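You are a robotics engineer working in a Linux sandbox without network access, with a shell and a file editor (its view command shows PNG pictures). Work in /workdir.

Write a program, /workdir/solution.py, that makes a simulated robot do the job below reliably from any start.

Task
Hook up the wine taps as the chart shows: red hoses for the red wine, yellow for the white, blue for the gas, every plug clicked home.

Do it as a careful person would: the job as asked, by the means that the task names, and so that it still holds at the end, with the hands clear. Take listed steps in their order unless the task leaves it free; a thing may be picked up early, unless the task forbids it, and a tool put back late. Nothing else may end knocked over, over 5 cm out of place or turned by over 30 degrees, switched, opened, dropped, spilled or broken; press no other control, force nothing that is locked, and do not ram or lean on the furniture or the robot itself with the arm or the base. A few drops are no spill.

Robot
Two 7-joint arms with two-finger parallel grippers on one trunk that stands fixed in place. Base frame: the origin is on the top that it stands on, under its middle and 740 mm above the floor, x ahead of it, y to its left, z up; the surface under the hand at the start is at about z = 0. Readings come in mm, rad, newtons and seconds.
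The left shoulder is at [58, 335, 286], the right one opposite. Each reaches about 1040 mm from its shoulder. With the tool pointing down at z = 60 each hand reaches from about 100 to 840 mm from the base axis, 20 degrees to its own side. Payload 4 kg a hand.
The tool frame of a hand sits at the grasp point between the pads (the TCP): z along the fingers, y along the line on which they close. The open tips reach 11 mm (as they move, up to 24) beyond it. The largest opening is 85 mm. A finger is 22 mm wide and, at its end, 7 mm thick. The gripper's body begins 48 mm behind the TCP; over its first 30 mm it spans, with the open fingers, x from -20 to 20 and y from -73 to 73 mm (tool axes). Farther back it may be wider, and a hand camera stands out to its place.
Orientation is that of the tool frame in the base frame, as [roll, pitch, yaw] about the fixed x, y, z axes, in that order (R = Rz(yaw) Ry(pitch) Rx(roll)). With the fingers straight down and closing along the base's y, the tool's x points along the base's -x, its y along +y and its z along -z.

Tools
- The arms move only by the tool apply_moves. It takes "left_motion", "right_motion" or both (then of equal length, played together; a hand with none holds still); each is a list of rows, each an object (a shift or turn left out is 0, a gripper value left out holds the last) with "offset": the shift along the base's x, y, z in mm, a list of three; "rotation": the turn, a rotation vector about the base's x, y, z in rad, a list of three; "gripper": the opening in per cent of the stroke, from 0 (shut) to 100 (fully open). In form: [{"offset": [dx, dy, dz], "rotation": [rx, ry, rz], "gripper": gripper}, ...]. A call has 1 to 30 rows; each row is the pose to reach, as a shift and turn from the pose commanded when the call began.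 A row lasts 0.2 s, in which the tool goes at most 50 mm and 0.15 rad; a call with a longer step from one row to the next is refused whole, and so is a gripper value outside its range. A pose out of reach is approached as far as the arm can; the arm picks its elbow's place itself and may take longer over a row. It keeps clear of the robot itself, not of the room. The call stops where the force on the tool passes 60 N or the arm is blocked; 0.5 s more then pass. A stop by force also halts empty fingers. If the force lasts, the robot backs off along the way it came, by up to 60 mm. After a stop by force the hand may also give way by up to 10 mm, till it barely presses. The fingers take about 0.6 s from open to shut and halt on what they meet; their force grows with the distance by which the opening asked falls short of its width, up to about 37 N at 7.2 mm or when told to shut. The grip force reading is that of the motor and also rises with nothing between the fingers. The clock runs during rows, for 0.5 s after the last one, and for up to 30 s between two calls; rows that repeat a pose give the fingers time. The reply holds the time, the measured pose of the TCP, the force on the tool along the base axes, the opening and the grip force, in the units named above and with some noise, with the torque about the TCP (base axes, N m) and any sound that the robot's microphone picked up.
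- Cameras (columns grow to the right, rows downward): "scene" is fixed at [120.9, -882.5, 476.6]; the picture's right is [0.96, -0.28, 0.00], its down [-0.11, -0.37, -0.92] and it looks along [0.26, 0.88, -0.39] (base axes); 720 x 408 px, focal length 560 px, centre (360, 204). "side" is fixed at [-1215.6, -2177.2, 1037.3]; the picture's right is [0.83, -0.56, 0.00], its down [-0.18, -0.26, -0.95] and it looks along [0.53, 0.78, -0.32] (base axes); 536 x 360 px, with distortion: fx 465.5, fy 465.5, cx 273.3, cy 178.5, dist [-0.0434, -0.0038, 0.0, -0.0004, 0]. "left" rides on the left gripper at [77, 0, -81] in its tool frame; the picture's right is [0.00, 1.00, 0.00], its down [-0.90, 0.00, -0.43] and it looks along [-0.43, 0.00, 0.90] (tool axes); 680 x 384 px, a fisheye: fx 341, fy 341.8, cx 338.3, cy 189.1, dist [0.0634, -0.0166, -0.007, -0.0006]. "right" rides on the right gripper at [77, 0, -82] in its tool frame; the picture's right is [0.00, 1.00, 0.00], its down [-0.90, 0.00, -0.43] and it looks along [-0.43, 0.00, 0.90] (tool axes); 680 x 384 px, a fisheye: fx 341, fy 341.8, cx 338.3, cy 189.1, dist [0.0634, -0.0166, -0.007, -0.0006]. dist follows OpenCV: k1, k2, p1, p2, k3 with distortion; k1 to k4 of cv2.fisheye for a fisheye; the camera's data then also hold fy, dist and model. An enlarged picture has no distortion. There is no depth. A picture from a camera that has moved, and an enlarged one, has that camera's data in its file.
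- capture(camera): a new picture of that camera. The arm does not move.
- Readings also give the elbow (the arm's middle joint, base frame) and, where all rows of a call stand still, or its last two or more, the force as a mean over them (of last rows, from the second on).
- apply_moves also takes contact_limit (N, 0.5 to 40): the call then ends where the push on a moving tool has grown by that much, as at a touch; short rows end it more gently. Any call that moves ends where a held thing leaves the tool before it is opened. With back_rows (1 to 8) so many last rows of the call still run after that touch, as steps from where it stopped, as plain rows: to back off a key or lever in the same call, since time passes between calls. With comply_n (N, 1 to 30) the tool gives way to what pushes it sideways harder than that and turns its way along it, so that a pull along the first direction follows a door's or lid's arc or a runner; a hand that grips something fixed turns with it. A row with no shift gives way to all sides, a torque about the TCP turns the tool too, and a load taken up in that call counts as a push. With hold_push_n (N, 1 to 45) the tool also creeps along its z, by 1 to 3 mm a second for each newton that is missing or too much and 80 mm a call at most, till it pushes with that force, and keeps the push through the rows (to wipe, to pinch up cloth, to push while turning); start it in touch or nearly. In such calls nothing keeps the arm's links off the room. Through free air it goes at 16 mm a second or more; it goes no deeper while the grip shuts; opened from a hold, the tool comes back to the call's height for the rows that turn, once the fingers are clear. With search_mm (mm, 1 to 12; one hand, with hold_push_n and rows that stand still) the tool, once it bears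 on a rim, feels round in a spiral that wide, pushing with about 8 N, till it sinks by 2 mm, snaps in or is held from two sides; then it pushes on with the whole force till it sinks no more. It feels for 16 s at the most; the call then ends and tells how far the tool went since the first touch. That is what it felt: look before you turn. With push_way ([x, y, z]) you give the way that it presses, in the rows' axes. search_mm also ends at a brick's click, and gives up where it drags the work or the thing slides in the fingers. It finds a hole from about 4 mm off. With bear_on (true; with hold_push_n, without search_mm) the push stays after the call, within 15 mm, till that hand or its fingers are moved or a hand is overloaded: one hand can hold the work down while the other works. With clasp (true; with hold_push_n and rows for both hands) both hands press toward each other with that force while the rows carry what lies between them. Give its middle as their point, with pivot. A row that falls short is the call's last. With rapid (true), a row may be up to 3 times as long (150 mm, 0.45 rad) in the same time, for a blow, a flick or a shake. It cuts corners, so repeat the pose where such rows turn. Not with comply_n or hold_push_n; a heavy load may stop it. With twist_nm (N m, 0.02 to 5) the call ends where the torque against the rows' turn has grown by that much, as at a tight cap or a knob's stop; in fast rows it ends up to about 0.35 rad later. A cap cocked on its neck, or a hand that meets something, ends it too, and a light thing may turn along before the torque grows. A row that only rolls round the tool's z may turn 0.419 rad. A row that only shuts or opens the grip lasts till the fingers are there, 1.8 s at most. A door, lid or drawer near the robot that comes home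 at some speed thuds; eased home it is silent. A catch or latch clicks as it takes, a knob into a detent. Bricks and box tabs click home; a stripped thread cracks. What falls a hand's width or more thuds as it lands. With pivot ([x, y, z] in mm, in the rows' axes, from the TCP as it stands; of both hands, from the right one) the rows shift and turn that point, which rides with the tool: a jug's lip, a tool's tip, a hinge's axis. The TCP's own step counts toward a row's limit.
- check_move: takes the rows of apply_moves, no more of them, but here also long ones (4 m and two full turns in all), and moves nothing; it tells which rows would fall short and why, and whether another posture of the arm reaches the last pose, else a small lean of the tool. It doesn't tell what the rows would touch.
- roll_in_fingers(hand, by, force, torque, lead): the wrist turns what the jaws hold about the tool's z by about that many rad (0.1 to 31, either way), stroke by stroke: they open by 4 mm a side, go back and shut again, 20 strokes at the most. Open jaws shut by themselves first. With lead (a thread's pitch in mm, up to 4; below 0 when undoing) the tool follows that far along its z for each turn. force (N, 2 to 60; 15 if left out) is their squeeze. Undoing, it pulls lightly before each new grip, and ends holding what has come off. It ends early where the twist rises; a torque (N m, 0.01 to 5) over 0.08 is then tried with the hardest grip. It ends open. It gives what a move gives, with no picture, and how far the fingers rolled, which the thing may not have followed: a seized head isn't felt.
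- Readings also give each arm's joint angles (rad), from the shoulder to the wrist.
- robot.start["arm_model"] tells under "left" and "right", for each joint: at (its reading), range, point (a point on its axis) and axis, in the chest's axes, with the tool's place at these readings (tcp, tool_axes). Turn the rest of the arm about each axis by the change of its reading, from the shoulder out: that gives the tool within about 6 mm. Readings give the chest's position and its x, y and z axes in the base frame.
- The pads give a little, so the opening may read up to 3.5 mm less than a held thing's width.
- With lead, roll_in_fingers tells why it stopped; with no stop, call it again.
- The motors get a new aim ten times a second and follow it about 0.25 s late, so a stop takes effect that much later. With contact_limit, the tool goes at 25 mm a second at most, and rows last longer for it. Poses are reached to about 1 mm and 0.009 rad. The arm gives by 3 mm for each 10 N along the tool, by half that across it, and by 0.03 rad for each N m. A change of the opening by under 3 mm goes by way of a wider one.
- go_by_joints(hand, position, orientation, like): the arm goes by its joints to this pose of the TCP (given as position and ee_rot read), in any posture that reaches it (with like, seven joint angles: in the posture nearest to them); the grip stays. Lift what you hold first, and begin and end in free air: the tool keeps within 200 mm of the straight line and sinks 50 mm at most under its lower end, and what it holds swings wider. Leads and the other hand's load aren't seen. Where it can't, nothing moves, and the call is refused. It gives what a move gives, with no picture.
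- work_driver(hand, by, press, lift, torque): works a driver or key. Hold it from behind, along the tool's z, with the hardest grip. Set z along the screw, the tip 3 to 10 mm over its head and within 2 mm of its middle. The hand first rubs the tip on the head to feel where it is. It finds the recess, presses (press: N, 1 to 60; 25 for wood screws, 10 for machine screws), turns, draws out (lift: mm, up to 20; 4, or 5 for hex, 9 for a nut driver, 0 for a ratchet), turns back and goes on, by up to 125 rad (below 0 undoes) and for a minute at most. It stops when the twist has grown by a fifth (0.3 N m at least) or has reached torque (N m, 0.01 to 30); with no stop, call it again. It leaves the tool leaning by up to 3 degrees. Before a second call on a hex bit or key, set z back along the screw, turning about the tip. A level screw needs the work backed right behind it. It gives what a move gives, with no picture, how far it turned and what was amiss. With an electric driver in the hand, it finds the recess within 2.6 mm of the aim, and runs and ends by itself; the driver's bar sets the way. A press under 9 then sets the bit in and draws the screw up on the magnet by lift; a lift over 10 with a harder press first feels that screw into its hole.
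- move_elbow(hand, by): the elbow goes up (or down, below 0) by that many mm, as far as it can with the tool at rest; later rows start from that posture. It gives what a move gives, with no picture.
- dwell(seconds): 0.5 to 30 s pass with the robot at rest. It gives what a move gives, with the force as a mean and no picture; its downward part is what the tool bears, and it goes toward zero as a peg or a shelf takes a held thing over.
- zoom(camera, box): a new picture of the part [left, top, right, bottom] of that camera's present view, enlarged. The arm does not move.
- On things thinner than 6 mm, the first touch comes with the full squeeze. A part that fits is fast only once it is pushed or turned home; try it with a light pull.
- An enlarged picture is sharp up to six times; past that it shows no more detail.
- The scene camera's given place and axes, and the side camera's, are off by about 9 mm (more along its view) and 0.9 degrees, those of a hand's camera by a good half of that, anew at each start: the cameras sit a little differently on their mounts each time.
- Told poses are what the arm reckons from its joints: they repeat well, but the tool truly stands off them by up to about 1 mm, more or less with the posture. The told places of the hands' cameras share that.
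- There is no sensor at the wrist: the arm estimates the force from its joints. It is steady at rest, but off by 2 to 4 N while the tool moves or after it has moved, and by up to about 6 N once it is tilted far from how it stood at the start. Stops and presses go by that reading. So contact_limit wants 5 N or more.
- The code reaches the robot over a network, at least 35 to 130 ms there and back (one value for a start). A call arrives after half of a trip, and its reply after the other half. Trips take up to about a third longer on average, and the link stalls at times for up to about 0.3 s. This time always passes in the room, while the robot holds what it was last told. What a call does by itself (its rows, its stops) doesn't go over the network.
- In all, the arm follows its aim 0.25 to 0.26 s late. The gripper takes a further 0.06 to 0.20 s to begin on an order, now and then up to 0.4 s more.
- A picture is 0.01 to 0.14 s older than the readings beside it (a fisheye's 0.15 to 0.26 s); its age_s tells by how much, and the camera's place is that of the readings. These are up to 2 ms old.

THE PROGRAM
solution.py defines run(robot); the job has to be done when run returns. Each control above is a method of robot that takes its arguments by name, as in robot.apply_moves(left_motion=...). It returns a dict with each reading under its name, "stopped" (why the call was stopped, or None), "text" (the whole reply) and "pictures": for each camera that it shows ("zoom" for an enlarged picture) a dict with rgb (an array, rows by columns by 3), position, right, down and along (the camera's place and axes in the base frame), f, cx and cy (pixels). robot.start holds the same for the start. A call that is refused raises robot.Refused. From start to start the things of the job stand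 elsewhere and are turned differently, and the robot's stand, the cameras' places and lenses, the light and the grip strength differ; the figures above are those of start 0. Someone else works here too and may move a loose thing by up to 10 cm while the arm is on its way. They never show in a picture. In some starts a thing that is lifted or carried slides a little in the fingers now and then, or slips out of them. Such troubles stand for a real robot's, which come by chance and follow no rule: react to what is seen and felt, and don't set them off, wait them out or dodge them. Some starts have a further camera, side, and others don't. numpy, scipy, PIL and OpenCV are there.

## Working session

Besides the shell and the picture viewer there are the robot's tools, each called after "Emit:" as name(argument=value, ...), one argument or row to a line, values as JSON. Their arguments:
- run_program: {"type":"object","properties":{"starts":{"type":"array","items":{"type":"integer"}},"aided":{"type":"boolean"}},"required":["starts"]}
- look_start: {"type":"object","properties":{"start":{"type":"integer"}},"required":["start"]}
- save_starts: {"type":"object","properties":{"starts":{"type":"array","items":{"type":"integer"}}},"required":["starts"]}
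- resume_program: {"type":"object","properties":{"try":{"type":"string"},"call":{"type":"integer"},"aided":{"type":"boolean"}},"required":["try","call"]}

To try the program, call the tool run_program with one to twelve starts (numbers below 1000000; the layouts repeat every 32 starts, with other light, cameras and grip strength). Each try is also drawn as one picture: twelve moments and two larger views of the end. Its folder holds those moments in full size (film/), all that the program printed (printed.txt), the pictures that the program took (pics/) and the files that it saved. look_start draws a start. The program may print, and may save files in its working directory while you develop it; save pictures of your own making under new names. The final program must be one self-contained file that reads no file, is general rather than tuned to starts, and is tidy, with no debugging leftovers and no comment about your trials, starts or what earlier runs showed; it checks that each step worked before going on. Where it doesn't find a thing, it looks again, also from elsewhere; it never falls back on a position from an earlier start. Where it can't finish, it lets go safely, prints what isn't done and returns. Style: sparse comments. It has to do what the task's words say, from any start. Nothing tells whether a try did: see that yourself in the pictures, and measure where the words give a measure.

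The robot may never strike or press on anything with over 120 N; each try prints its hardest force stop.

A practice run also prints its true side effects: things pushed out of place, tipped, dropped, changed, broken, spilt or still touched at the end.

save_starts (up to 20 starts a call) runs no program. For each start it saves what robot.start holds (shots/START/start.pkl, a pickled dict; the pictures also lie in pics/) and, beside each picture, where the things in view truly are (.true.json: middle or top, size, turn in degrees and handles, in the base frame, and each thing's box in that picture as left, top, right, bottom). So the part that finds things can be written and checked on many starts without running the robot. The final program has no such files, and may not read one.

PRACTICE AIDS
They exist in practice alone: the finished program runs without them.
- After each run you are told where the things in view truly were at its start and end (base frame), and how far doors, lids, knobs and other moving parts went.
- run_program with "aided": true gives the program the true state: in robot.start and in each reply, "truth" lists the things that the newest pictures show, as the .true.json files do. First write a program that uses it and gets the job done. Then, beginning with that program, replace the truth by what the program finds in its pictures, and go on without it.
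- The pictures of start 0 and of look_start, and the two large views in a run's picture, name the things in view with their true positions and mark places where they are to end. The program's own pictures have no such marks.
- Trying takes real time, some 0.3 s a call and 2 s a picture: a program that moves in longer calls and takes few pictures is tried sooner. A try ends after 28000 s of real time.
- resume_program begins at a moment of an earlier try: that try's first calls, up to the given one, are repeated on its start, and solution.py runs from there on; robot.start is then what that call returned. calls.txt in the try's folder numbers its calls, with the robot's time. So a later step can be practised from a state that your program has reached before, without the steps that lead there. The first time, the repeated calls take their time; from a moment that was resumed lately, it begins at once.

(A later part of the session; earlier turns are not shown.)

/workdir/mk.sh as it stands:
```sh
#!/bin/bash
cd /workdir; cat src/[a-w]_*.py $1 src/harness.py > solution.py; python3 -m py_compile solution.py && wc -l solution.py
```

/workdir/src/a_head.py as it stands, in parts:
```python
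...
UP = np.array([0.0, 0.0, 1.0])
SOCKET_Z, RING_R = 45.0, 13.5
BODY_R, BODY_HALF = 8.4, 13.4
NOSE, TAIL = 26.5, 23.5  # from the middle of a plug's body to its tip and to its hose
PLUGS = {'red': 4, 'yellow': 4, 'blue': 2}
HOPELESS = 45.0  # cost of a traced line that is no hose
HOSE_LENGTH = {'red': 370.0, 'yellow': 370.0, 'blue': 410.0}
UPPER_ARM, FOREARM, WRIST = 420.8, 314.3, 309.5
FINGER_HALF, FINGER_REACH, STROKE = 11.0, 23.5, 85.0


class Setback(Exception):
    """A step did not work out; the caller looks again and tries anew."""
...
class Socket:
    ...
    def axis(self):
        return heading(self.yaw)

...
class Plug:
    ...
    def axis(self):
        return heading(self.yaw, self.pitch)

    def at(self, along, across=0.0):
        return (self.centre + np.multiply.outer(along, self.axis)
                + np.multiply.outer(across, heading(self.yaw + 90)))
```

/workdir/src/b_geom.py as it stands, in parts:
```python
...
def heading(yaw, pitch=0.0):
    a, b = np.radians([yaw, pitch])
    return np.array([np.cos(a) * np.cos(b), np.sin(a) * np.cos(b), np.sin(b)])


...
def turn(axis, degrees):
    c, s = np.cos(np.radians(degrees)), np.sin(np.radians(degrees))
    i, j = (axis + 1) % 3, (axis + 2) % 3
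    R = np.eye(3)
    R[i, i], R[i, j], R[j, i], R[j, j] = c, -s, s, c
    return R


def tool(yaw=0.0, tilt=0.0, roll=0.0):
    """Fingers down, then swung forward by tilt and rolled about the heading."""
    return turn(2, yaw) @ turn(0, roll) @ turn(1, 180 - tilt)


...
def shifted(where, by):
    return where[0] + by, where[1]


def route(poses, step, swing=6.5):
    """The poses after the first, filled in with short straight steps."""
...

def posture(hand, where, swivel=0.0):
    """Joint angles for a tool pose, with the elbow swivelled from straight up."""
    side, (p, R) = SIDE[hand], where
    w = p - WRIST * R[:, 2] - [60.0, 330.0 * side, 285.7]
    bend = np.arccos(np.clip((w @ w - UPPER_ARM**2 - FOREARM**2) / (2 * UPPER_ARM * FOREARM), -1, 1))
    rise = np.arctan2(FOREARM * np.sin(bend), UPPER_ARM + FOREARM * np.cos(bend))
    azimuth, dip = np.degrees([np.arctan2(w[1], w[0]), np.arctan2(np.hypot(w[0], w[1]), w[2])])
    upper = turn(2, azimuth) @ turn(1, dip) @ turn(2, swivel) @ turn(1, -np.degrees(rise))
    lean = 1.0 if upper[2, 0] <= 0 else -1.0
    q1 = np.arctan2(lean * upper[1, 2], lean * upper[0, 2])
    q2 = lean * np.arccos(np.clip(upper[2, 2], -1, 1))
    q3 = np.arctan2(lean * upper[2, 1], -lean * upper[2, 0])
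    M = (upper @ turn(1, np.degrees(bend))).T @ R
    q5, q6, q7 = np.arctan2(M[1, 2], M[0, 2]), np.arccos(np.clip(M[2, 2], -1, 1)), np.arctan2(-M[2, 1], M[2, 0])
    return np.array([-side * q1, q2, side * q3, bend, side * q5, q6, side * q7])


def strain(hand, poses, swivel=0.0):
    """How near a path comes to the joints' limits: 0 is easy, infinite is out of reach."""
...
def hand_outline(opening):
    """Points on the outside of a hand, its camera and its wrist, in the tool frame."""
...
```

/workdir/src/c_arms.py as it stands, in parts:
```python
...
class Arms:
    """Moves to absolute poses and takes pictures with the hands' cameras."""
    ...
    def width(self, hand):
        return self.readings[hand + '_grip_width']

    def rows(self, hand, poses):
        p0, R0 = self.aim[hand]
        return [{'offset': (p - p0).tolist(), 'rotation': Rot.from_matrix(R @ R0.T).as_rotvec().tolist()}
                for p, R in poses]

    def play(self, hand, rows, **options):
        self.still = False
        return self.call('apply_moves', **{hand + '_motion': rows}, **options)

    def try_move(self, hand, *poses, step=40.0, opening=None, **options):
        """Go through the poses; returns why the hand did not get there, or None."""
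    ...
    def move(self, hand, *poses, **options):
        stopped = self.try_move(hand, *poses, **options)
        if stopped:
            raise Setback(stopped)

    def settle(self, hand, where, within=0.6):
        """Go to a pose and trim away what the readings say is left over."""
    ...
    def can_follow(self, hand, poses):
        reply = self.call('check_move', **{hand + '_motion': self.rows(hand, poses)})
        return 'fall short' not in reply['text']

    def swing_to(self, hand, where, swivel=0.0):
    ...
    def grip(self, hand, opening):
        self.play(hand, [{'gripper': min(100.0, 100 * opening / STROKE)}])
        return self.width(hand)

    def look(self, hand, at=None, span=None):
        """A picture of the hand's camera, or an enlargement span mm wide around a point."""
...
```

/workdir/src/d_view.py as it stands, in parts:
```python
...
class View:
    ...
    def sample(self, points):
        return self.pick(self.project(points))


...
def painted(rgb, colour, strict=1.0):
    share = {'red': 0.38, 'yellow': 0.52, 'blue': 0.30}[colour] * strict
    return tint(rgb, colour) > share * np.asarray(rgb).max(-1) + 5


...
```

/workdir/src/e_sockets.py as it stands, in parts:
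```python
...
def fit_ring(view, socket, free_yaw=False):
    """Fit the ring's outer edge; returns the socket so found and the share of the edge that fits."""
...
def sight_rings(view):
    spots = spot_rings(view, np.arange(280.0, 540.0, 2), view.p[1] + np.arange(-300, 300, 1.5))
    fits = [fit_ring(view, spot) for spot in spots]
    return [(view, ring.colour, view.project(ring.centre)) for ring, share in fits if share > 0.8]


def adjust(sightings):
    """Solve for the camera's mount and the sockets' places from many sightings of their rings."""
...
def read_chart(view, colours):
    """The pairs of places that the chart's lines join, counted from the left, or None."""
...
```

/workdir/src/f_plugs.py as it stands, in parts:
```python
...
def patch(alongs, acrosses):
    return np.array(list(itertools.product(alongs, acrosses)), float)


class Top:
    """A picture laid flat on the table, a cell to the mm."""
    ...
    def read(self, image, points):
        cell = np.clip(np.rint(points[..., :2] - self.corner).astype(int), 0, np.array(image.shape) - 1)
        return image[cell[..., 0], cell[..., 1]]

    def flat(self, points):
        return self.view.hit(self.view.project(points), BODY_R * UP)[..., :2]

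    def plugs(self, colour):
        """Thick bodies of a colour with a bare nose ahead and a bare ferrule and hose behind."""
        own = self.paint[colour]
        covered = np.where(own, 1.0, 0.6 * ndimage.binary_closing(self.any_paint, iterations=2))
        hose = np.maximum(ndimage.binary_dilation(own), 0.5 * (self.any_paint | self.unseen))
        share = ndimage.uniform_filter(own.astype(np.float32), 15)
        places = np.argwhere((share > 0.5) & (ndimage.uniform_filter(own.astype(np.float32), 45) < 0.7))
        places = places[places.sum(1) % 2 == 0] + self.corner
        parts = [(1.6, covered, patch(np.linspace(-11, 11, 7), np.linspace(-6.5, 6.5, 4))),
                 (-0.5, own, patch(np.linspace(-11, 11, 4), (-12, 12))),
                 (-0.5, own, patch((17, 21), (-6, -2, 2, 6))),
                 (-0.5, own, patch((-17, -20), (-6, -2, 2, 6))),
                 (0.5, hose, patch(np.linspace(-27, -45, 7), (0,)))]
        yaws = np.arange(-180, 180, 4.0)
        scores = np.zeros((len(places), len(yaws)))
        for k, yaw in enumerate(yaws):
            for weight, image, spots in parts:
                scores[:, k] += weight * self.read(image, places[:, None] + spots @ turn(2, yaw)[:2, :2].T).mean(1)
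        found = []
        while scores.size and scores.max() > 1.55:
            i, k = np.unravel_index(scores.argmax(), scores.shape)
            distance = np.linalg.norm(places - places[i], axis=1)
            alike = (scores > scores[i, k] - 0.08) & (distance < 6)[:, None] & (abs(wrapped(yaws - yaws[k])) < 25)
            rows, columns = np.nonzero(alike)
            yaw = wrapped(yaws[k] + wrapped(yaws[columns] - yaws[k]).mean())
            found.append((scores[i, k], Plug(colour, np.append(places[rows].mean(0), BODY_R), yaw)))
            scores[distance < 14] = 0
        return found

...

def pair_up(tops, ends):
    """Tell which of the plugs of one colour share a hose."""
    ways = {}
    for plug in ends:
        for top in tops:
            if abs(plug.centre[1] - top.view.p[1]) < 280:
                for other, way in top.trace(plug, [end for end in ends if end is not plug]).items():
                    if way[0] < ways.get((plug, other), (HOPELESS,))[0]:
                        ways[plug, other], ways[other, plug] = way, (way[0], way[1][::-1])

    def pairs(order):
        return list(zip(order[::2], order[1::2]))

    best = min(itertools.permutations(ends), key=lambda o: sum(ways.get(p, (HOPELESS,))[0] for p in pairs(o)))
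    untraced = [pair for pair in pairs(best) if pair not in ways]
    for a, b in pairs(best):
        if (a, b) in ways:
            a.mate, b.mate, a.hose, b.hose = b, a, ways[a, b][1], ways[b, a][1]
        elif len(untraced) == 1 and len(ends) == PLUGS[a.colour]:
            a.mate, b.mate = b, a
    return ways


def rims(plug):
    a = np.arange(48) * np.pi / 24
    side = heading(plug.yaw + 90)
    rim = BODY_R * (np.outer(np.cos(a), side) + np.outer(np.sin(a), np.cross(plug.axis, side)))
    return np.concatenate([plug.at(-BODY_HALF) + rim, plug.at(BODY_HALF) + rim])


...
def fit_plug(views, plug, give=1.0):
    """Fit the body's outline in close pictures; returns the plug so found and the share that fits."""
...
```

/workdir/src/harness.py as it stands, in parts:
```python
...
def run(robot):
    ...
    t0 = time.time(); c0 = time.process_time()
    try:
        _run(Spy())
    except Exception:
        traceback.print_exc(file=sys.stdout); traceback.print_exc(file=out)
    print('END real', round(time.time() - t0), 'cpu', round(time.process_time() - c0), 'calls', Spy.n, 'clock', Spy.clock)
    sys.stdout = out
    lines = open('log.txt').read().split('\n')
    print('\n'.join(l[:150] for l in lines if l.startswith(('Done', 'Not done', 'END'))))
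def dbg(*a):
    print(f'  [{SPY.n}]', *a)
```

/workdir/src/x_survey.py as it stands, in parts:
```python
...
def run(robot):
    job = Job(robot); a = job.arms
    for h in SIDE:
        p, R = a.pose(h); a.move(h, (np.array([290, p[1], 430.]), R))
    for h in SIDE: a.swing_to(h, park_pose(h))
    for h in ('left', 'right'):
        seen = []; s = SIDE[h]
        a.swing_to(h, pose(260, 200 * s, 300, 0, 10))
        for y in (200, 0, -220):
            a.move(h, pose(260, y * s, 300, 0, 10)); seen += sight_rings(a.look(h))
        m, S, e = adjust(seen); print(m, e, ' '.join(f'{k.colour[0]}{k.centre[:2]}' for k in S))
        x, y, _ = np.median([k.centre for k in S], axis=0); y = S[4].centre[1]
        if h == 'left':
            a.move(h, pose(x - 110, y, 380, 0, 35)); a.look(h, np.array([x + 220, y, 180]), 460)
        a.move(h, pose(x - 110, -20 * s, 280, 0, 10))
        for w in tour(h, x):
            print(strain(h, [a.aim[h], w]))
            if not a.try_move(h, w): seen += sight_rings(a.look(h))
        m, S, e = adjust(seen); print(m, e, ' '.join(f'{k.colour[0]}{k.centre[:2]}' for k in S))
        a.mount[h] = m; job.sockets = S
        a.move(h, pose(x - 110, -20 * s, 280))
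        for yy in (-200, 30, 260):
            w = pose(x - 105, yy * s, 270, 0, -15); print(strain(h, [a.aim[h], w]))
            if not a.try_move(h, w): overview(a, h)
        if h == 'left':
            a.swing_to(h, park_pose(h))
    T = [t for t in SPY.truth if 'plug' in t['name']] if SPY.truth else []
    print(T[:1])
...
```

```bash
cd /workdir; ls -la --time-style=full-iso runs/009_start*/log.txt runs/009_start*/p0008.png | awk '{print $7,$9}' | cut -c1-8,19- | head -6
python3 - <<'EOF'
p='/workdir/src/f_plugs.py'; s=open(p).read()
s=s.replace("def pair_up(tops, ends):","def pair_up(tops, ends, all_seen):").replace("len(untraced) == 1 and len(ends) == PLUGS[a.colour]","len(untraced) == 1 and all_seen")
s=s.replace("""    def plugs(self, colour):""","""    def clutter(self):
        return np.argwhere(self.any_paint[::2, ::2]) * 2 + self.corner

    def plugs(self, colour):""")
s=s.replace("""def rims(plug):""",'''def is_left_end(plug):
    """Whether the plug lies left of its mate once both point ahead and the hose is a plain U."""
    if plug.hose is None:
        return plug.centre[1] > plug.mate.centre[1]
    steps = np.diff(plug.hose, axis=0)
    turned = np.degrees(np.ptp(np.unwrap(np.arctan2(steps[:, 1], steps[:, 0]))[[0, -1]], keepdims=True))
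    return turned + plug.yaw - plug.mate.yaw > 0


def rims(plug):''')
s=s.replace("""    steps = np.diff(plug.hose, axis=0)
    turned = np.degrees(np.ptp(np.unwrap(np.arctan2(steps[:, 1], steps[:, 0]))[[0, -1]], keepdims=True))
    return turned + plug.yaw - plug.mate.yaw > 0""","""    dx, dy = np.diff(plug.hose, axis=0).T
    course = np.degrees(np.unwrap(np.arctan2(dy, dx)))
    return course[-1] - course[0] + plug.yaw - plug.mate.yaw > 0""")
open(p,'w').write(s)
p='/workdir/src/a_head.py'; s=open(p).read()
s=s.replace("PLUGS = {'red': 4, 'yellow': 4, 'blue': 2}\n","SOCKETS = {'red': 4, 'yellow': 4, 'blue': 2}\n")
s=s.replace("FINGER_HALF, FINGER_REACH, STROKE = 11.0, 23.5, 85.0","FINGER_HALF, FINGER_REACH, STROKE = 11.0, 23.5, 85.0\nBODY_OPENING, HOSE_OPENING = 24.0, 17.0")
open(p,'w').write(s)
EOF
cat > src/g_plan.py <<'EOF'

# ---------------------------------------------------------------- planning

def frame(plug, roll=0.0):
    return turn(2, plug.yaw) @ turn(1, -plug.pitch) @ turn(0, roll)


def tip_depth(tilt):
    return FINGER_HALF * abs(np.sin(np.radians(tilt))) + FINGER_REACH * np.cos(np.radians(tilt))


def grasp_pose(plug, tilt):
    """Pads on the plug's body, short of its front end and just clear of the table."""
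    ahead = FINGER_HALF * np.cos(np.radians(tilt)) + FINGER_REACH * np.sin(np.radians(tilt))
    offset = [BODY_HALF - 3 - ahead, 0, tip_depth(tilt) + 1.5 - BODY_R]
    return plug.centre + frame(plug) @ offset, frame(plug) @ turn(1, 180 - tilt)


def pinch_pose(point, yaw, tilt):
    back = FINGER_REACH * np.sin(np.radians(tilt)) * heading(yaw)
    return np.append(point[:2], tip_depth(tilt) + 0.7) - back, tool(yaw, tilt)


def park_pose(hand):
    p, R = pose(380, 330 * SIDE[hand], 650, 0, 45)
    return p, R @ turn(2, -50 * SIDE[hand])


class Hold:
    """How a plug sits in the hand."""

    def __init__(self, where, plug):
        self.offset = where[1].T @ (plug.centre - where[0])
        self.axes = where[1].T @ frame(plug)

    def pose(self, plug, roll=0.0):
        R = frame(plug, roll) @ self.axes.T
        return plug.centre - R @ self.offset, R


@dataclass
class Way:
    hand: str
    tilt: float
    roll: float
    swivel: float
    path: list
    cost: float


class Bench:
    """The sockets, what stands behind them and what lies before them."""

    def __init__(self, sockets):
        self.sockets = sockets
        self.face = np.median([s.centre[0] for s in sockets])
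        self.loose = []
        self.clutter = np.zeros((0, 2))

    def solid(self, points, margin=0.0):
        x, y, z = np.asarray(points).T
        inside = (x > self.face + 45 - margin) & (z < 430)
        for socket in self.sockets:
            half, height = (52, 222) if socket.on_box else (34, 92)
            inside |= ((x > socket.centre[0] - margin) & (abs(y - socket.centre[1]) < half + 2 * margin)
                       & (z < height + 2 * margin))
        return inside

    def is_clear(self, poses):
        points = np.concatenate([p + hand_outline(BODY_OPENING) @ R.T for p, R in poses])
        low = points[points[:, 2] < SOCKET_Z + BODY_R + 3]
        for socket in self.sockets:
            if socket.filled and (abs(low[:, :2] - socket.centre[:2]) < [55, 14]).all(1).any():
                return False
        return not self.solid(points, 2.0).any()

    def perch(self, hand, where):
        x, y, _ = where[0]
        y = SIDE[hand] * max(SIDE[hand] * y, -170)
        return np.array([np.clip(x, 220, self.face - 110), y, 300.0]), where[1]

    def approach(self, hand, grasp):
        perch, low = self.perch(hand, grasp), shifted(grasp, 55 * UP)
        toward = perch[0] - low[0]
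        return [perch, shifted(low, 90 * toward / np.linalg.norm(toward)), low, grasp]

    def lift(self, grasp):
        back = min(0.0, self.face - 75 - grasp[0][0])
        return [shifted(grasp, [back / 5, 0, 25]), shifted(grasp, [back, 0, 80])]

    def lookout(self, hold, socket, roll):
        """Above and beside the socket, so that neither plug nor hose hides it."""
        aside = 25 * np.sign(socket.centre[1] - socket.partner.centre[1])
        return shifted(hold.pose(socket.plug(32), roll), [0, aside, 75])

    def easiest(self, path_for, options, active, count=1):
        """The least strained ways among options of (cost, tilt, roll); path_for gives their poses."""
        options = [(cost + abs(swivel) / 60 + 0.25 * (hand != active), hand, tilt, roll, swivel)
                   for cost, tilt, roll in options for hand in SIDE for swivel in (0, 20, -20)]
        ways, paths = [], {}
        for cost, hand, tilt, roll, swivel in sorted(options):
            if len(ways) == count and cost > ways[-1].cost:
                break
            if (hand, tilt, roll) not in paths:
                path = path_for(hand, tilt, roll)
                reached = all(within_reach(hand, where) for where in path)
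                paths[hand, tilt, roll] = path if reached and self.is_clear(route(path[1:], 40, 20)) else None
            if paths[hand, tilt, roll]:
                cost += strain(hand, paths[hand, tilt, roll], swivel)
                if cost < np.inf:
                    ways.append(Way(hand, tilt, roll, swivel, paths[hand, tilt, roll], cost))
                    ways = sorted(ways, key=lambda way: way.cost)[:count]
        return ways

    def ways_to_connect(self, plug, socket, active, count=1):
        def path_for(hand, tilt, roll):
            grasp = grasp_pose(plug, tilt)
            hold = Hold(grasp, plug)
            return [*self.approach(hand, grasp), *self.lift(grasp), self.lookout(hold, socket, roll),
                    hold.pose(socket.plug(32), roll), hold.pose(socket.plug(), roll)]

        best_tilt = 27 if socket.on_box else 17
        options = [(abs(tilt - best_tilt) / 40 + abs(roll) / 40, tilt, roll)
                   for tilt in range(0, 36, 5) for roll in (0, 15, -15, 30, -30)]
        return self.easiest(path_for, options, active, count)

    def obstacles(self, plug, clutter=None, hose=0):
        """Points of all that lies about, less the plug itself and so many points of its hose."""
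        points = self.clutter if clutter is None else clutter
        own = plug.at(np.arange(-9.0, 10, 3))[:, :2]
        points = points[np.linalg.norm(points[:, None] - own, axis=2).min(1) > 11.5]
        if hose:
            line = hose_line(plug)[:hose]
            points = points[np.linalg.norm(points[:, None] - line, axis=2).min(1) > 6.5]
        metal = patch([-23, -21, -19, -17, -15, 15, 17, 19, 21, 23, 25], (-2, 0, 2)).T
        return np.concatenate([points, *(other.at(*metal)[:, :2] for other in self.loose
                                         if np.linalg.norm(other.centre - plug.centre) > 12)])

    def choices(self):
        """The plugs that may go in now, each with its socket."""
        for colour in COLOURS:
            plugs = [p for p in self.loose if p.colour == colour]
            empty = [s for s in self.sockets if s.colour == colour and not s.filled]
            if any(s.partner.filled for s in empty):
                yield from ((p, p.mate.socket.partner) for p in plugs if p.mate and p.mate.socket)
                continue
            lefts = [s for s in empty if s.centre[1] > s.partner.centre[1]]
            for plug in plugs if lefts else []:
                middle = (plug.centre[1] + (plug.mate or plug).centre[1]) / 2
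                left = lefts[0 if middle >= np.mean([p.centre[1] for p in plugs]) else -1]
                nearer = abs(plug.centre[1] - left.centre[1]) < abs(plug.centre[1] - left.partner.centre[1])
                yield plug, left if (is_left_end(plug) if plug.mate else nearer) else left.partner

    def shut_in(self, plug, socket):
        """How many other loose plugs would come to lie under the plug in this socket."""
        return sum(abs(other.centre[1] - socket.centre[1]) < 55 and other.centre[0] > socket.centre[0] - 90
                   for other in self.loose if other is not plug)

    def shifts(self, plug, socket, active):
        """Ways to take the plug by its body or its hose and lay it where it is easy to pick up."""
        others = self.obstacles(plug, hose=32)
        spots = []
        line = hose_line(plug)
        for k in range(1, min(len(line) - 1, 27)):
            dx, dy = line[k - 1] - line[k + 1]
            yaw = np.degrees(np.arctan2(dy, dx))
            spots.append((crowding(others, line[k], yaw, HOSE_OPENING) / 8 + k / 8, line[k], yaw))
        spots.append((crowding(self.obstacles(plug), plug.centre, plug.yaw, BODY_OPENING) / 8, None, plug.yaw))
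        for _, spot, yaw in sorted(spots, key=lambda spot: spot[0])[:14]:
            for goal in itertools.islice(self.resting_places(plug, socket, others, spot, active), 3):
                def path_for(hand, tilt, roll):
                    grasp = grasp_pose(plug, tilt) if spot is None else pinch_pose(spot, yaw, tilt)
                    laid = Hold(grasp, plug).pose(goal)
                    drawn = shifted(grasp, 8 * UP - (spot is not None) * 25 * heading(yaw))
                    return [*self.approach(hand, grasp), drawn, shifted(laid, 25 * UP), shifted(laid, 3 * UP)]

                options = [(abs(tilt - 5) / 40, tilt, 0) for tilt in range(-20, 31, 10)]
                ways = self.easiest(path_for, options, active, 3)
                if ways:
                    return spot, ways
                if not self.easiest(lambda *way: path_for(*way)[:4], options, active):
                    break
        return None, []

    def resting_places(self, plug, socket, others, spot, active):
        reach = 0.0 if spot is None else np.linalg.norm(spot - plug.centre[:2])
        yaw = plug.yaw - np.clip(plug.yaw, *np.array([-1, 1]) * max(0.0, 120 - 1.5 * reach))
        places = []
        for step in patch(np.arange(-135, 136, 15), np.arange(-135, 136, 15)):
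            goal = Plug(plug.colour, np.append(plug.centre[:2] + step, BODY_R), yaw)
            slack = not (plug.mate and plug.mate.socket) or (
                np.linalg.norm(goal.at(-TAIL) - plug.mate.at(-TAIL)) < HOSE_LENGTH[plug.colour] - 70)
            pulled = spot is None or step @ plug.axis[:2] < -0.2 * reach
            if slack and pulled and np.hypot(*step) > 25 and 190 < goal.centre[0] < self.face - 50:
                near = (np.linalg.norm(others - goal.centre[:2], axis=1) < 38).sum()
                far = np.hypot(*step) + 0.3 * np.linalg.norm(goal.centre - socket.centre)
                places.append((crowding(others, goal.centre, yaw, BODY_OPENING + 8) + near + far / 2, goal))
        for _, goal in sorted(places, key=lambda place: place[0])[::2][:25]:
            if self.ways_to_connect(goal, socket, active):
                yield goal


def hose_line(plug):
    return plug.at(-TAIL - np.arange(0.0, 25, 5))[:, :2] if plug.hose is None else plug.hose


def crowding(points, centre, yaw, opening):
    """The area in mm² that other things take up where the fingers come down."""
    along, across = ((points - centre[:2]) @ turn(2, yaw)[:2, :2]).T
    under = (-15 < along) & (along < 13) & (abs(across) < opening / 2 + 8)
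    on_nose = (13 <= along) & (along < NOSE) & (abs(across) < 5) & (opening >= BODY_OPENING)
    return 4 * (under | on_nose).sum()

EOF
cat > src/h_job.py <<'EOF'

# ---------------------------------------------------------------- the job

class Job:
    def __init__(self, robot):
        self.arms = Arms(robot)
        self.bench = Bench([Socket('', np.array([370.0, 0, SOCKET_Z]))])
        self.sockets = []
        self.active = None
        self.calibrated = set()
        self.misses = []

    def clear_away(self):
        for hand in SIDE:
            p, R = self.arms.pose(hand)
            self.arms.try_move(hand, (np.array([290, p[1], 430.0]), R))
        for hand in SIDE:
            self.arms.swing_to(hand, park_pose(hand))

    def rise(self):
        where = self.arms.aim[self.active]
        if where[0][2] < 250:
            above = shifted(where, [-10, 0, 45])
            self.arms.try_move(self.active, above, self.bench.perch(self.active, above))

    def park(self):
        if self.active:
            self.rise()
            self.arms.swing_to(self.active, park_pose(self.active))
            self.active = None

    def use(self, hand):
        if hand != self.active:
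            self.park()
            self.active = hand
        if hand not in self.calibrated:
            self.calibrate()
        self.rise()

    def go(self, where):
        """Take the empty hand to a pose high above the table."""
        self.rise()
        if strain(self.active, [self.arms.aim[self.active], where]) < 1 and self.arms.is_upright(self.active):
            if not self.arms.try_move(self.active, where, step=50):
                return
        self.arms.swing_to(self.active, where)

    def calibrate(self):
        """Sight the sockets from many sides, which gives their places and the camera's true mount."""
        arms, hand, side = self.arms, self.active, SIDE[self.active]
        sightings = []
        stations = [(200, 300, 10), (0, 300, 10), (-200, 300, 10), (330, 300, 5), (-180, 260, 20), (100, 260, 20)]
        for k, (y, z, tilt) in enumerate(stations):
            self.go(pose(255, y * side, z, 0, tilt))
            sightings += sight_rings(arms.look(hand))
            sockets = adjust(sightings)[1] if sightings else []
            if len(sockets) >= (5 if self.sockets else sum(SOCKETS.values())) and k > 0:
                break
        if not sockets:
            raise Setback('no socket was found')
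        x = np.median([s.centre[0] for s in sockets])
        self.go(pose(x - 110, -20 * side, 280, 0, 10))
        for back, y, z, yaw, tilt in ((105, -20, 175, 0, 25), (100, -10, 140, -25, 20), (100, -50, 140, 25, 20),
                                      (70, -20, 140, 0, 0), (115, -40, 125, 0, 40)):
            arms.move(hand, pose(x - back, y * side, z, yaw * side, tilt))
            sightings += sight_rings(arms.look(hand))
        mount, sockets, error = adjust(sightings)
        dbg('calibrated', hand, mount, round(error, 2), ' '.join(f'{k.colour[0]}{k.centre[:2]}' for k in sockets))
        if error > 0.6:
            raise Setback('the sightings of the sockets do not agree')
        arms.mount[hand] = mount
        if not self.sockets:
            if any(sum(s.colour == colour for s in sockets) != count for colour, count in SOCKETS.items()):
                raise Setback('not all sockets were found')
            self.sockets, self.bench = sockets, Bench(sockets)
            for socket in sockets[:2]:
                socket.on_box = True
        self.calibrated.add(hand)

    def consult_chart(self):
        middle = np.median([s.centre for s in self.sockets], axis=0)
        for aside, z in ((20, 380), (-20, 400), (50, 350), (0, 430)):
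            self.go(pose(self.bench.face - 110, middle[1] + aside, z, 0, 35))
            view = self.arms.look(self.active, middle + [220, 20, 135], 460)
            pairs = read_chart(view, [s.colour for s in self.sockets])
            if pairs:
                for i, j in pairs:
                    self.sockets[i].partner, self.sockets[j].partner = self.sockets[j], self.sockets[i]
                return
        raise Setback('the chart could not be read')

    def overview(self, afresh):
        """Find the loose plugs and their hoses; afresh counts the looks that came to nothing."""
        hand, bench = self.active, self.bench
        wanted = sum(not s.filled for s in self.sockets)
        ys = SIDE[hand] * (np.array([260, 30, -200]) + 45 * (afresh % 3))
        ys = sorted(ys, key=lambda y: abs(y - self.arms.aim[hand][0][1]))
        tops, seen = [], []
        for y in ys:
            self.go(pose(bench.face - 110 - 40 * (afresh % 2), y, 280, 0, -15))
            view = self.arms.look(hand)
            tops.append(Top(view, (240, view.p[1]), np.array([230, 420])))
            seated = tops[-1].flat([s.plug().centre for s in self.sockets])
            seen += [(score - abs(plug.centre[1] - view.p[1]) / 1000, plug)
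                     for colour in COLOURS for score, plug in tops[-1].plugs(colour)
                     if not bench.solid(np.linspace(plug.centre, view.p, 80), -4).any()
                     and not any(s.filled and s.colour == colour and np.linalg.norm(place - plug.centre[:2]) < 13
                                 for s, place in zip(self.sockets, seated))]
            best = []
            for score, plug in sorted(seen, key=lambda item: -item[0]):
                same = [other for _, other in best if other.colour == plug.colour]
                room = sum(s.colour == plug.colour and not s.filled for s in self.sockets)
                if len(same) < room and all(np.linalg.norm(plug.centre - other.centre) > 15 for other in same):
                    best.append((score, plug))
            if not afresh and sum(score > 1.8 for score, _ in best) == wanted:
                break
        bench.loose = [plug for _, plug in best]
        eyes = np.array([top.view.p[1] for top in tops])
        clutter = [top.clutter() for top in tops]
        clutter = np.concatenate([c[abs(c[:, 1:] - eyes).argmin(1) == k] for k, c in enumerate(clutter)])
        bench.clutter = clutter[clutter[:, 0] < bench.face]
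        for colour in COLOURS:
            sockets = [s for s in self.sockets if s.colour == colour and not (s.filled and s.partner.filled)]
            ends = [p for p in bench.loose if p.colour == colour] + [s.plug() for s in sockets if s.filled]
            ways = pair_up(tops, ends, len(ends) == len(sockets))
            if ends: dbg(colour, ' '.join(f'{p.centre[:2].round()}{p.yaw:.0f}' for p in ends), ' '.join(f"{ends.index(a)}-{ends.index(b)}:{v[0]:.0f},{5*len(v[1])}{'*' if a.mate is b else ''}" for (a,b),v in ways.items() if ends.index(a)<ends.index(b)))

    def missed(self, plug):
        return sum(colour == plug.colour and np.linalg.norm(centre - plug.centre) < 20
                   for colour, centre in self.misses)

    def next_step(self):
        """Connect the handiest plug, or else free one that cannot be picked up where it lies."""
        bench, ranked = self.bench, []
        for plug, socket in bench.choices():
            crowded = crowding(bench.obstacles(plug), plug.centre, plug.yaw, BODY_OPENING)
            cost = (crowded + 60 * self.missed(plug) + 25 * bench.shut_in(plug, socket) - 10 * socket.on_box
                    - 60 * socket.partner.filled + np.linalg.norm(plug.centre - socket.centre) / 20)
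            ranked.append((cost, crowded, plug, socket))
        ranked.sort(key=lambda choice: choice[0])
        dbg('ranked', ' '.join(f'{p.colour[0]}{p.centre[:2].round()}>{self.sockets.index(s)}:{c:.0f}/{k}' for c, k, p, s in ranked))
        for _, crowded, plug, socket in ranked:
            if crowded <= 16 and self.missed(plug) % 3 < 2:
                ways = bench.ways_to_connect(plug, socket, self.active, 4)
                if ways:
                    return self.attempt(plug, self.connect, socket, ways)
        for _, _, plug, socket in ranked:
            spot, ways = bench.shifts(plug, socket, self.active)
            if ways:
                return self.attempt(plug, self.shift, spot, ways)
        for _, _, plug, socket in ranked:
            ways = bench.ways_to_connect(plug, socket, self.active, 4)
            if ways:
                return self.attempt(plug, self.connect, socket, ways)
        raise Setback('no plug that could go in next was found')

    def attempt(self, plug, action, *arguments):
        try:
            action(plug, *arguments)
        except Setback:
            self.misses.append((plug.colour, plug.centre))
            raise

    def line_up(self, ways):
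        for way in ways:
            self.use(way.hand)
            self.arms.swing_to(way.hand, way.path[0], way.swivel)
            dbg('way', way.hand, way.tilt, way.roll, way.swivel, round(way.cost, 2))
            if self.arms.can_follow(way.hand, way.path[1:]):
                return way
        raise Setback('no arm reaches')

    def look_closely(self, plug, way, opening):
        views = []
        for where in way.path[1:3]:
            self.arms.move(way.hand, where, opening=opening)
            views.append(self.arms.look(way.hand, plug.centre, 100))
        found, share = fit_plug(views, plug)
        dbg('fit', plug.centre, round(plug.yaw), '->', found.centre, round(found.yaw, 1), round(found.pitch, 1), round(share, 2))
        if share < 0.35 or np.linalg.norm(found.centre - plug.centre) > 20:
            raise Setback('the plug is not where it was')
        return found

    def take(self, hand, grasp, opening, widths):
        arms = self.arms
        arms.settle(hand, shifted(grasp, 22 * UP))
        arms.try_move(hand, grasp, step=5, contact_limit=9)
        short = arms.pose(hand)[0][2] - grasp[0][2]
        dbg('down', round(short, 1))
        if short > 4:
            raise Setback('the fingers came down on something')
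        if not widths[0] < arms.grip(hand, 0) < widths[1]:
            dbg('width', arms.width(hand))
            arms.grip(hand, opening)
            raise Setback('the fingers did not close on the right thing')
        dbg('width', arms.width(hand))

    def carry(self, hand, *poses):
        for limit in (10, 12):
            stopped = self.arms.try_move(hand, *poses, step=25, contact_limit=limit)
            if self.arms.width(hand) < 3:
                raise Setback('it slipped out of the fingers')
            if not stopped:
                return
            poses = poses[-1:]
        raise Setback(stopped)

    def shift(self, plug, spot, ways):
        dbg('SHIFT', plug.colour, plug.centre, spot, ways[0].path[-1][0] - ways[0].path[3][0])
        way = self.line_up(ways)
        arms, hand, grasp = self.arms, way.hand, way.path[3]
        opening = BODY_OPENING if spot is None else HOSE_OPENING
        if spot is None:
            grasp = grasp_pose(self.look_closely(plug, way, opening), way.tilt)
        else:
            arms.move(hand, *way.path[1:3], opening=opening)
            view = arms.look(hand, np.append(spot, 4), 100)
            grasp = shifted(grasp, hose_offset(view, plug.colour, spot, grasp[1][:, 1]))
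        self.take(hand, grasp, opening, (15, 18.6) if spot is None else (3, 11.5))
        try:
            self.carry(hand, *way.path[4:])
        finally:
            arms.grip(hand, opening + 6)

    def connect(self, plug, socket, ways):
        dbg('CONNECT', plug.colour, plug.centre, self.sockets.index(socket))
        way = self.line_up(ways)
        arms, hand = self.arms, way.hand
        plug = self.look_closely(plug, way, BODY_OPENING)
        grasp = grasp_pose(plug, way.tilt)
        self.take(hand, grasp, BODY_OPENING, (15, 18.6))
        hold = Hold(arms.pose(hand), plug)
        hold.offset[1] = 0.0
        try:
            arms.look(hand, plug.centre, 60)
            self.carry(hand, *self.bench.lift(grasp))
            self.insert(hand, hold, socket, way.roll)
        except Setback:
            if arms.width(hand) > 3:
                arms.try_move(hand, *self.bench.lift(grasp)[::-1], shifted(grasp, 4 * UP), step=25, contact_limit=10)
            raise
        finally:
            arms.grip(hand, BODY_OPENING + 6)

    def locate(self, hand, socket):
        found, share = fit_ring(self.arms.look(hand, socket.centre, 70), socket, socket.on_box)
        dbg('ring', found.centre - socket.centre, round(found.yaw, 1), round(share, 2))
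        if share > 0.55:
            socket.centre, socket.yaw = found.centre, found.yaw
        elif socket.on_box:
            raise Setback('the box is not where it was')

    def insert(self, hand, hold, socket, roll):
        arms = self.arms
        self.carry(hand, self.bench.lookout(hold, socket, roll))
        self.locate(hand, socket)
        for raised in (0, 3, -3):
            self.carry(hand, hold.pose(socket.plug(32), roll))
            arms.look(hand, socket.plug(32).centre, 60)
            arms.settle(hand, shifted(hold.pose(socket.plug(16), roll), raised * UP))
            arms.heard.clear()
            arms.play(hand, [{}] * 5, hold_push_n=20, search_mm=6, push_way=socket.axis.tolist())
            arms.aim[hand] = p, R = arms.pose(hand)
            dbg('pushed', p + R @ hold.offset - socket.plug().centre, arms.heard)
            if any('snap' in sound for sound in arms.heard):
                if socket.on_box:
                    socket.centre = np.append((p + R @ hold.offset + BODY_HALF * socket.axis)[:2], SOCKET_Z)
                socket.filled = True
                return
        self.carry(hand, hold.pose(socket.plug(32), roll))
        raise Setback('the plug did not click home')

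    def work(self):
        self.clear_away()
        self.use('right')
        self.consult_chart()
        setbacks = 0
        for _ in range(45):
            if all(s.filled for s in self.sockets) or setbacks > 8:
                break
            try:
                self.overview(setbacks)
                self.next_step()
                setbacks = 0
            except Setback as setback:
                dbg('SETBACK', setback)
                setbacks += 1
        self.overview(0)
        self.park()


def hose_offset(view, colour, spot, across):
    steps = np.arange(-9, 9, 0.25)
    points = np.append(spot, 4.0) + np.multiply.outer(steps, across)
    on_hose = painted(view.sample(points[None]), colour)[0]
    if not 14 < on_hose.sum() < 44:
        raise Setback('the hose is not where it was')
    return np.median(steps[on_hose]) * across


def run(robot):
    job = Job(robot)
    job.work()
    empty = [k for k, s in enumerate(job.sockets) if not s.filled]
    print('Not done' if empty else 'Done', empty)
EOF
python3 - <<'EOF'
p='/workdir/src/b_geom.py'; s=open(p).read()
s=s.replace("""def posture(hand, where, swivel=0.0):
    \"\"\"Joint angles for a tool pose, with the elbow swivelled from straight up.\"\"\"
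    side, (p, R) = SIDE[hand], where
    w = p - WRIST * R[:, 2] - [60.0, 330.0 * side, 285.7]
""","""def wrist(hand, where):
    return where[0] - WRIST * where[1][:, 2] - [60.0, 330.0 * SIDE[hand], 285.7]


def within_reach(hand, where):
    return 250 < np.linalg.norm(wrist(hand, where)) < 728


def posture(hand, where, swivel=0.0):
    \"\"\"Joint angles for a tool pose, with the elbow swivelled from straight up.\"\"\"
    side, R, w = SIDE[hand], where[1], wrist(hand, where)
""")
open(p,'w').write(s)
p='/workdir/src/c_arms.py'; s=open(p).read()
s=s.replace("""    def rows(self, hand, poses):""","""    def is_upright(self, hand):
        joints = np.array(self.readings[hand + '_joint angles'])
        return np.abs(joints - posture(hand, self.pose(hand)))[3:].max() < 0.6

    def rows(self, hand, poses):""")
open(p,'w').write(s)
EOF
./mk.sh
```

```text
16:04:15 runs/009_start10/log.txt
16:02:56 runs/009_start10/p0008.png
16:04:42 runs/009_start14/log.txt
16:03:33 runs/009_start14/p0008.png
16:04:11 runs/009_start15/log.txt
16:02:48 runs/009_start15/p0008.png
1181 solution.py
```

Emit:
run_program(
  starts=[0,4,12],
  aided=true,
)

```text
start 0: the program ran to its end; ended at 749 s after 486 calls; force stops 0; side effects: none; picture: runs/010_start0/film.png
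truly, at the start (base frame, mm): red hose middle [240.0, 197.0, 4.0]; red plug middle [348.0, 256.0, 9.0], turned -85.0 degrees; red plug middle [355.0, 156.0, 9.0], turned -85.0 degrees; yellow hose middle [168.0, 84.0, 6.0]; yellow plug middle [277.0, 135.0, 9.0], turned -89.0 degrees; yellow plug middle [283.0, 48.0, 9.0], turned -85.0 degrees; red hose middle [249.0, 31.0, 4.0]; red plug middle [356.0, 92.0, 9.0], turned -84.0 degrees; red plug middle [365.0, -7.0, 9.0], turned -85.0 degrees; yellow hose middle [202.0, -95.0, 6.0]; yellow plug middle [321.0, -67.0, 9.0], turned -102.0 degrees; yellow plug middle [300.0, -175.0, 9.0], turned -106.0 degrees; blue hose middle [230.0, -211.0, 4.0]; blue plug middle [345.0, -123.0, 9.0], turned -90.0 degrees; blue plug middle [348.0, -296.0, 9.0], turned -89.0 degrees; white wine box middle [483.0, 211.0, 110.0], turned -89.0 degrees
truly, at the end (base frame, mm): red hose middle [305.0, 221.0, 27.0]; red plug middle [405.0, 335.0, 45.0], turned -88.0 degrees; red plug middle [404.0, 106.0, 44.0], turned -91.0 degrees; yellow hose middle [296.0, 135.0, 32.0]; yellow plug middle [404.0, 210.0, 45.0], turned -89.0 degrees; yellow plug middle [404.0, 55.0, 45.0], turned -90.0 degrees; red hose middle [302.0, -102.0, 28.0]; red plug middle [404.0, 5.0, 45.0], turned -90.0 degrees; red plug middle [404.0, -208.0, 45.0], turned -91.0 degrees; yellow hose middle [310.0, -164.0, 27.0]; yellow plug middle [404.0, -45.0, 45.0], turned -90.0 degrees; yellow plug middle [403.0, -272.0, 45.0], turned -90.0 degrees; blue hose middle [310.0, -238.0, 22.0]; blue plug middle [403.0, -96.0, 45.0], turned -88.0 degrees; blue plug middle [404.0, -390.0, 45.0], turned -91.0 degrees
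Done []
END real 877 cpu 37 calls 486 clock 748.6

start 4: the program ran to its end; ended at 773 s after 484 calls; force stops 0; side effects: none; picture: runs/010_start4/film.png
truly, at the start (base frame, mm): red hose middle [142.0, 219.0, 4.0]; red plug middle [261.0, 249.0, 9.0], turned -100.0 degrees; red plug middle [244.0, 151.0, 9.0], turned -100.0 degrees; yellow hose middle [224.0, 29.0, 6.0]; yellow plug middle [296.0, 117.0, 9.0], turned -66.0 degrees; yellow plug middle [347.0, 50.0, 9.0], turned -59.0 degrees; red hose middle [234.0, 19.0, 4.0]; red plug middle [355.0, 72.0, 9.0], turned -87.0 degrees; red plug middle [335.0, -48.0, 9.0], turned -96.0 degrees; yellow hose middle [233.0, -154.0, 4.0]; yellow plug middle [339.0, -94.0, 9.0], turned -85.0 degrees; yellow plug middle [348.0, -193.0, 9.0], turned -85.0 degrees; blue hose middle [202.0, -377.0, 4.0]; blue plug middle [294.0, -266.0, 9.0], turned -76.0 degrees; blue plug middle [336.0, -431.0, 9.0], turned -76.0 degrees; white wine box middle [490.0, 213.0, 110.0], turned -92.0 degrees
truly, at the end (base frame, mm): red hose middle [306.0, 220.0, 27.0]; red plug middle [405.0, 335.0, 45.0], turned -90.0 degrees; red plug middle [404.0, 105.0, 45.0], turned -91.0 degrees; yellow hose middle [296.0, 136.0, 27.0]; yellow plug middle [404.0, 215.0, 45.0], turned -92.0 degrees; yellow plug middle [404.0, 55.0, 45.0], turned -90.0 degrees; red hose middle [303.0, -103.0, 24.0]; red plug middle [404.0, 4.0, 45.0], turned -89.0 degrees; red plug middle [404.0, -208.0, 45.0], turned -91.0 degrees; yellow hose middle [301.0, -244.0, 20.0]; yellow plug middle [397.0, -260.0, 8.0], turned -137.0 degrees; yellow plug middle [404.0, -272.0, 45.0], turned -90.0 degrees; blue hose middle [307.0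, -243.0, 28.0]; blue plug middle [404.0, -96.0, 45.0], turned -89.0 degrees; blue plug middle [404.0, -390.0, 45.0], turned -90.0 degrees
Done []
END real 884 cpu 39 calls 484 clock 772.8

start 12: the program ran to its end; ended at 965 s after 586 calls; force stops 0; side effects: none; picture: runs/010_start12/film.png
truly, at the start (base frame, mm): red hose middle [213.0, 210.0, 4.0]; red plug middle [327.0, 257.0, 9.0], turned -92.0 degrees; red plug middle [323.0, 157.0, 9.0], turned -92.0 degrees; yellow hose middle [209.0, 52.0, 4.0]; yellow plug middle [315.0, 114.0, 9.0], turned -84.0 degrees; yellow plug middle [326.0, 15.0, 9.0], turned -84.0 degrees; red hose middle [256.0, -89.0, 4.0]; red plug middle [372.0, -46.0, 9.0], turned -94.0 degrees; red plug middle [363.0, -147.0, 9.0], turned -92.0 degrees; yellow hose middle [179.0, -98.0, 6.0]; yellow plug middle [295.0, -116.0, 9.0], turned -123.0 degrees; yellow plug middle [260.0, -187.0, 9.0], turned -115.0 degrees; blue hose middle [231.0, -433.0, 4.0]; blue plug middle [333.0, -331.0, 9.0], turned -81.0 degrees; blue plug middle [360.0, -499.0, 9.0], turned -81.0 degrees; white wine box middle [493.0, 102.0, 110.0], turned -90.0 degrees
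truly, at the end (base frame, mm): red hose middle [305.0, 121.0, 30.0]; red plug middle [405.0, 234.0, 45.0], turned -88.0 degrees; red plug middle [404.0, 6.0, 45.0], turned -92.0 degrees; yellow hose middle [297.0, 29.0, 22.0]; yellow plug middle [405.0, 101.0, 45.0], turned -90.0 degrees; yellow plug middle [404.0, -45.0, 44.0], turned -90.0 degrees; red hose middle [301.0, -203.0, 26.0]; red plug middle [402.0, -96.0, 45.0], turned -89.0 degrees; red plug middle [402.0, -308.0, 45.0], turned -91.0 degrees; yellow hose middle [305.0, -257.0, 33.0]; yellow plug middle [404.0, -145.0, 45.0], turned -90.0 degrees; yellow plug middle [404.0, -371.0, 45.0], turned -92.0 degrees; blue hose middle [276.0, -77.0, 17.0]; blue plug middle [272.0, -115.0, 10.0], turned 123.0 degrees; blue plug middle [285.0, -209.0, 29.0], turned -123.0 degrees
Done []
END real 1093 cpu 45 calls 586 clock 965.1
```

```bash
cd /workdir/runs; grep -vE 'ranked|\] (red|yellow|blue) \[|width|\] down|\] way' 010_start4/log.txt | cut -c1-170 | sed 's/^ *//' | tail -62
```

```text
[95] CONNECT yellow [345.3  51.9   8.4] 3
[103] fit [345.3  51.9   8.4] -30 -> [344.7  50.7   8.5] -29.1 -14.3 0.81
[107] t=170.8 apply_moves stopped in row 5 (right hand): the force on the tool changed by as much as was asked; the commanded pose now lies on the row's lin
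[107] SETBACK the fingers came down on something
[117] CONNECT red [239.9 151.6   8.4] 2
[125] fit [239.9 151.6   8.4] -10 -> [241.1 151.7   7.1] -10.4 -10.5 0.8
[135] ring [-0.2  0.3  0. ] -0.0 1.0
[143] t=250.3 apply_moves the right tool went since the first touch: [8.6, -1.5, -3.3] | stopped in row 5 (right hand): it sank and bears again, or is held from two sid
[143] pushed [-3.4 -1.1 -4.2] []
[144] t=251.5 apply_moves stopped in row 1 (right hand): the force on the tool changed by as much as was asked; the commanded pose now lies on the row's lin
[151] t=265.1 apply_moves the right tool went since the first touch: [15.8, -2.0, -3.8] | heard: snap | stopped in row 5 (right hand): it sank and bears again, or is he
[151] pushed [ 1.9 -0.9 -1.8] ['heard: snap']
[162] CONNECT red [301.  278.3   8.4] 0
[170] fit [301.  278.3   8.4] 46 -> [300.9 279.1   7. ] 44.0 -5.4 0.82
[182] ring [-0.2  0.5  0. ] -2.0 0.59
[189] t=323.4 apply_moves the right tool went since the first touch: [17.3, -2.3, -0.1] | heard: snap | stopped in row 5 (right hand): it sank and bears again, or is he
[189] pushed [ 3.5 -1.2 -1.5] ['heard: snap']
[200] CONNECT red [332.2 -46.6   8.4] 7
[223] calibrated left [ 1.8 -1.7  1.4 -0.7  0.2  0.1] 0.13 y[414.4  54.9] r[414.4   4.7] y[414.2 -45.4] b[414.2 -95.7] r[ 413.9 -208.8] y[ 413.9 -272.8]
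[232] fit [332.2 -46.6   8.4] -6 -> [332.2 -47.4   7.9] -6.4 -10.8 0.87
[241] ring [ 0.2 -0.8  0. ] -0.0 1.0
[246] t=406.7 apply_moves the left tool went since the first touch: [15.9, 0.1, 0.5] | heard: snap | stopped in row 5 (left hand): it sank and bears again, or is held f
[246] pushed [ 0.9  0.1 -1.1] ['heard: snap']
[254] CONNECT yellow [352.1 -13.7   8.4] 3
[263] fit [352.1 -13.7   8.4] -42 -> [351.1 -12.9   8.6] -41.4 -14.5 0.79
[272] ring [0.1 0.4 0. ] 0.0 1.0
[280] t=452.7 apply_moves the right tool went since the first touch: [12.9, -0.2, 0.4] | heard: snap | stopped in row 5 (right hand): it sank and bears again, or is hel
[280] pushed [ 2.4 -0.9 -1.5] ['heard: snap']
[291] CONNECT red [342.1   1.    8.4] 4
[300] fit [342.1   1.    8.4] 46 -> [342.2  -0.6   7.5] 44.4 -9.6 0.84
[312] ring [ 0.6 -0.9  0. ] -0.0 1.0
[317] t=508.8 apply_moves the left tool went since the first touch: [7.8, 0.1, -4.4] | stopped in row 5 (left hand): it sank and bears again, or is held from two sides;
[317] pushed [-4.7  0.1 -5.3] []
[318] t=509.9 apply_moves stopped in row 1 (left hand): the force on the tool changed by as much as was asked; the commanded pose now lies on the row's line
[325] t=529.7 apply_moves the left tool went since the first touch: [16.0, 0.3, -3.6] | heard: snap | stopped in row 5 (left hand): it sank and bears again, or is held 
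[325] pushed [ 1.7 -0.3 -1.9] ['heard: snap']
[333] CONNECT yellow [338.  -93.    8.4] 5
[341] fit [338.  -93.    8.4] 7 -> [336.9 -93.5   8.1] 5.3 -9.9 0.84
[350] ring [ 0.7 -0.5  0. ] -0.0 1.0
[358] t=576.5 apply_moves the left tool went since the first touch: [15.7, -0.8, 0.4] | heard: snap | stopped in row 5 (left hand): it sank and bears again, or is held 
[358] pushed [ 1.2 -0.7 -0.9] ['heard: snap']
[366] CONNECT blue [ 291.6 -266.1    8.4] 6
[374] fit [ 291.6 -266.1    8.4] 14 -> [ 291.8 -266.5    7.4] 13.4 -9.2 0.78
[383] ring [ 1.  -0.9  0. ] -0.0 1.0
[388] t=623.6 apply_moves the left tool went since the first touch: [15.3, 0.1, 0.0] | heard: snap | stopped in row 5 (left hand): it sank and bears again, or is held f
[388] pushed [ 0.8  0.1 -1.6] ['heard: snap']
[393] CONNECT blue [ 317.5 -329.9    8.4] 9
[401] fit [ 317.5 -329.9    8.4] -34 -> [ 316.1 -329.     8.5] -34.5 -9.7 0.87
[413] ring [-0.9 -0.9  0. ] -0.0 1.0
[419] t=669.2 apply_moves the left tool went since the first touch: [16.5, 0.5, 1.0] | heard: snap | stopped in row 5 (left hand): it sank and bears again, or is held f
[419] pushed [ 1.2  0.  -0.2] ['heard: snap']
[424] SHIFT yellow [ 381.8 -200.5    8.4] [ 238.9 -151.2] [-30.  45.   3.]
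[438] SHIFT yellow [ 340.2 -182.2    8.4] [ 227.1 -122.1] [-105.    0.    3.]
[447] t=712.1 apply_moves stopped in row 6 (left hand): the force on the tool changed by as much as was asked; the commanded pose now lies on the row's line
[448] t=714.0 apply_moves heard: pop
[453] CONNECT yellow [ 232.8 -180.8    8.4] 8
[461] fit [ 232.8 -180.8    8.4] -30 -> [ 233.1 -181.2    8.3] -31.2 -10.0 0.83
[473] ring [ 0.  -0.7  0. ] -0.0 1.0
[478] t=762.2 apply_moves the left tool went since the first touch: [16.4, 0.2, -0.2] | heard: snap | stopped in row 5 (left hand): it sank and bears again, or is held 
[478] pushed [ 1.1 -0.2 -1.1] ['heard: snap']
Done []
END real 884 cpu 39 calls 484 clock 772.8
```

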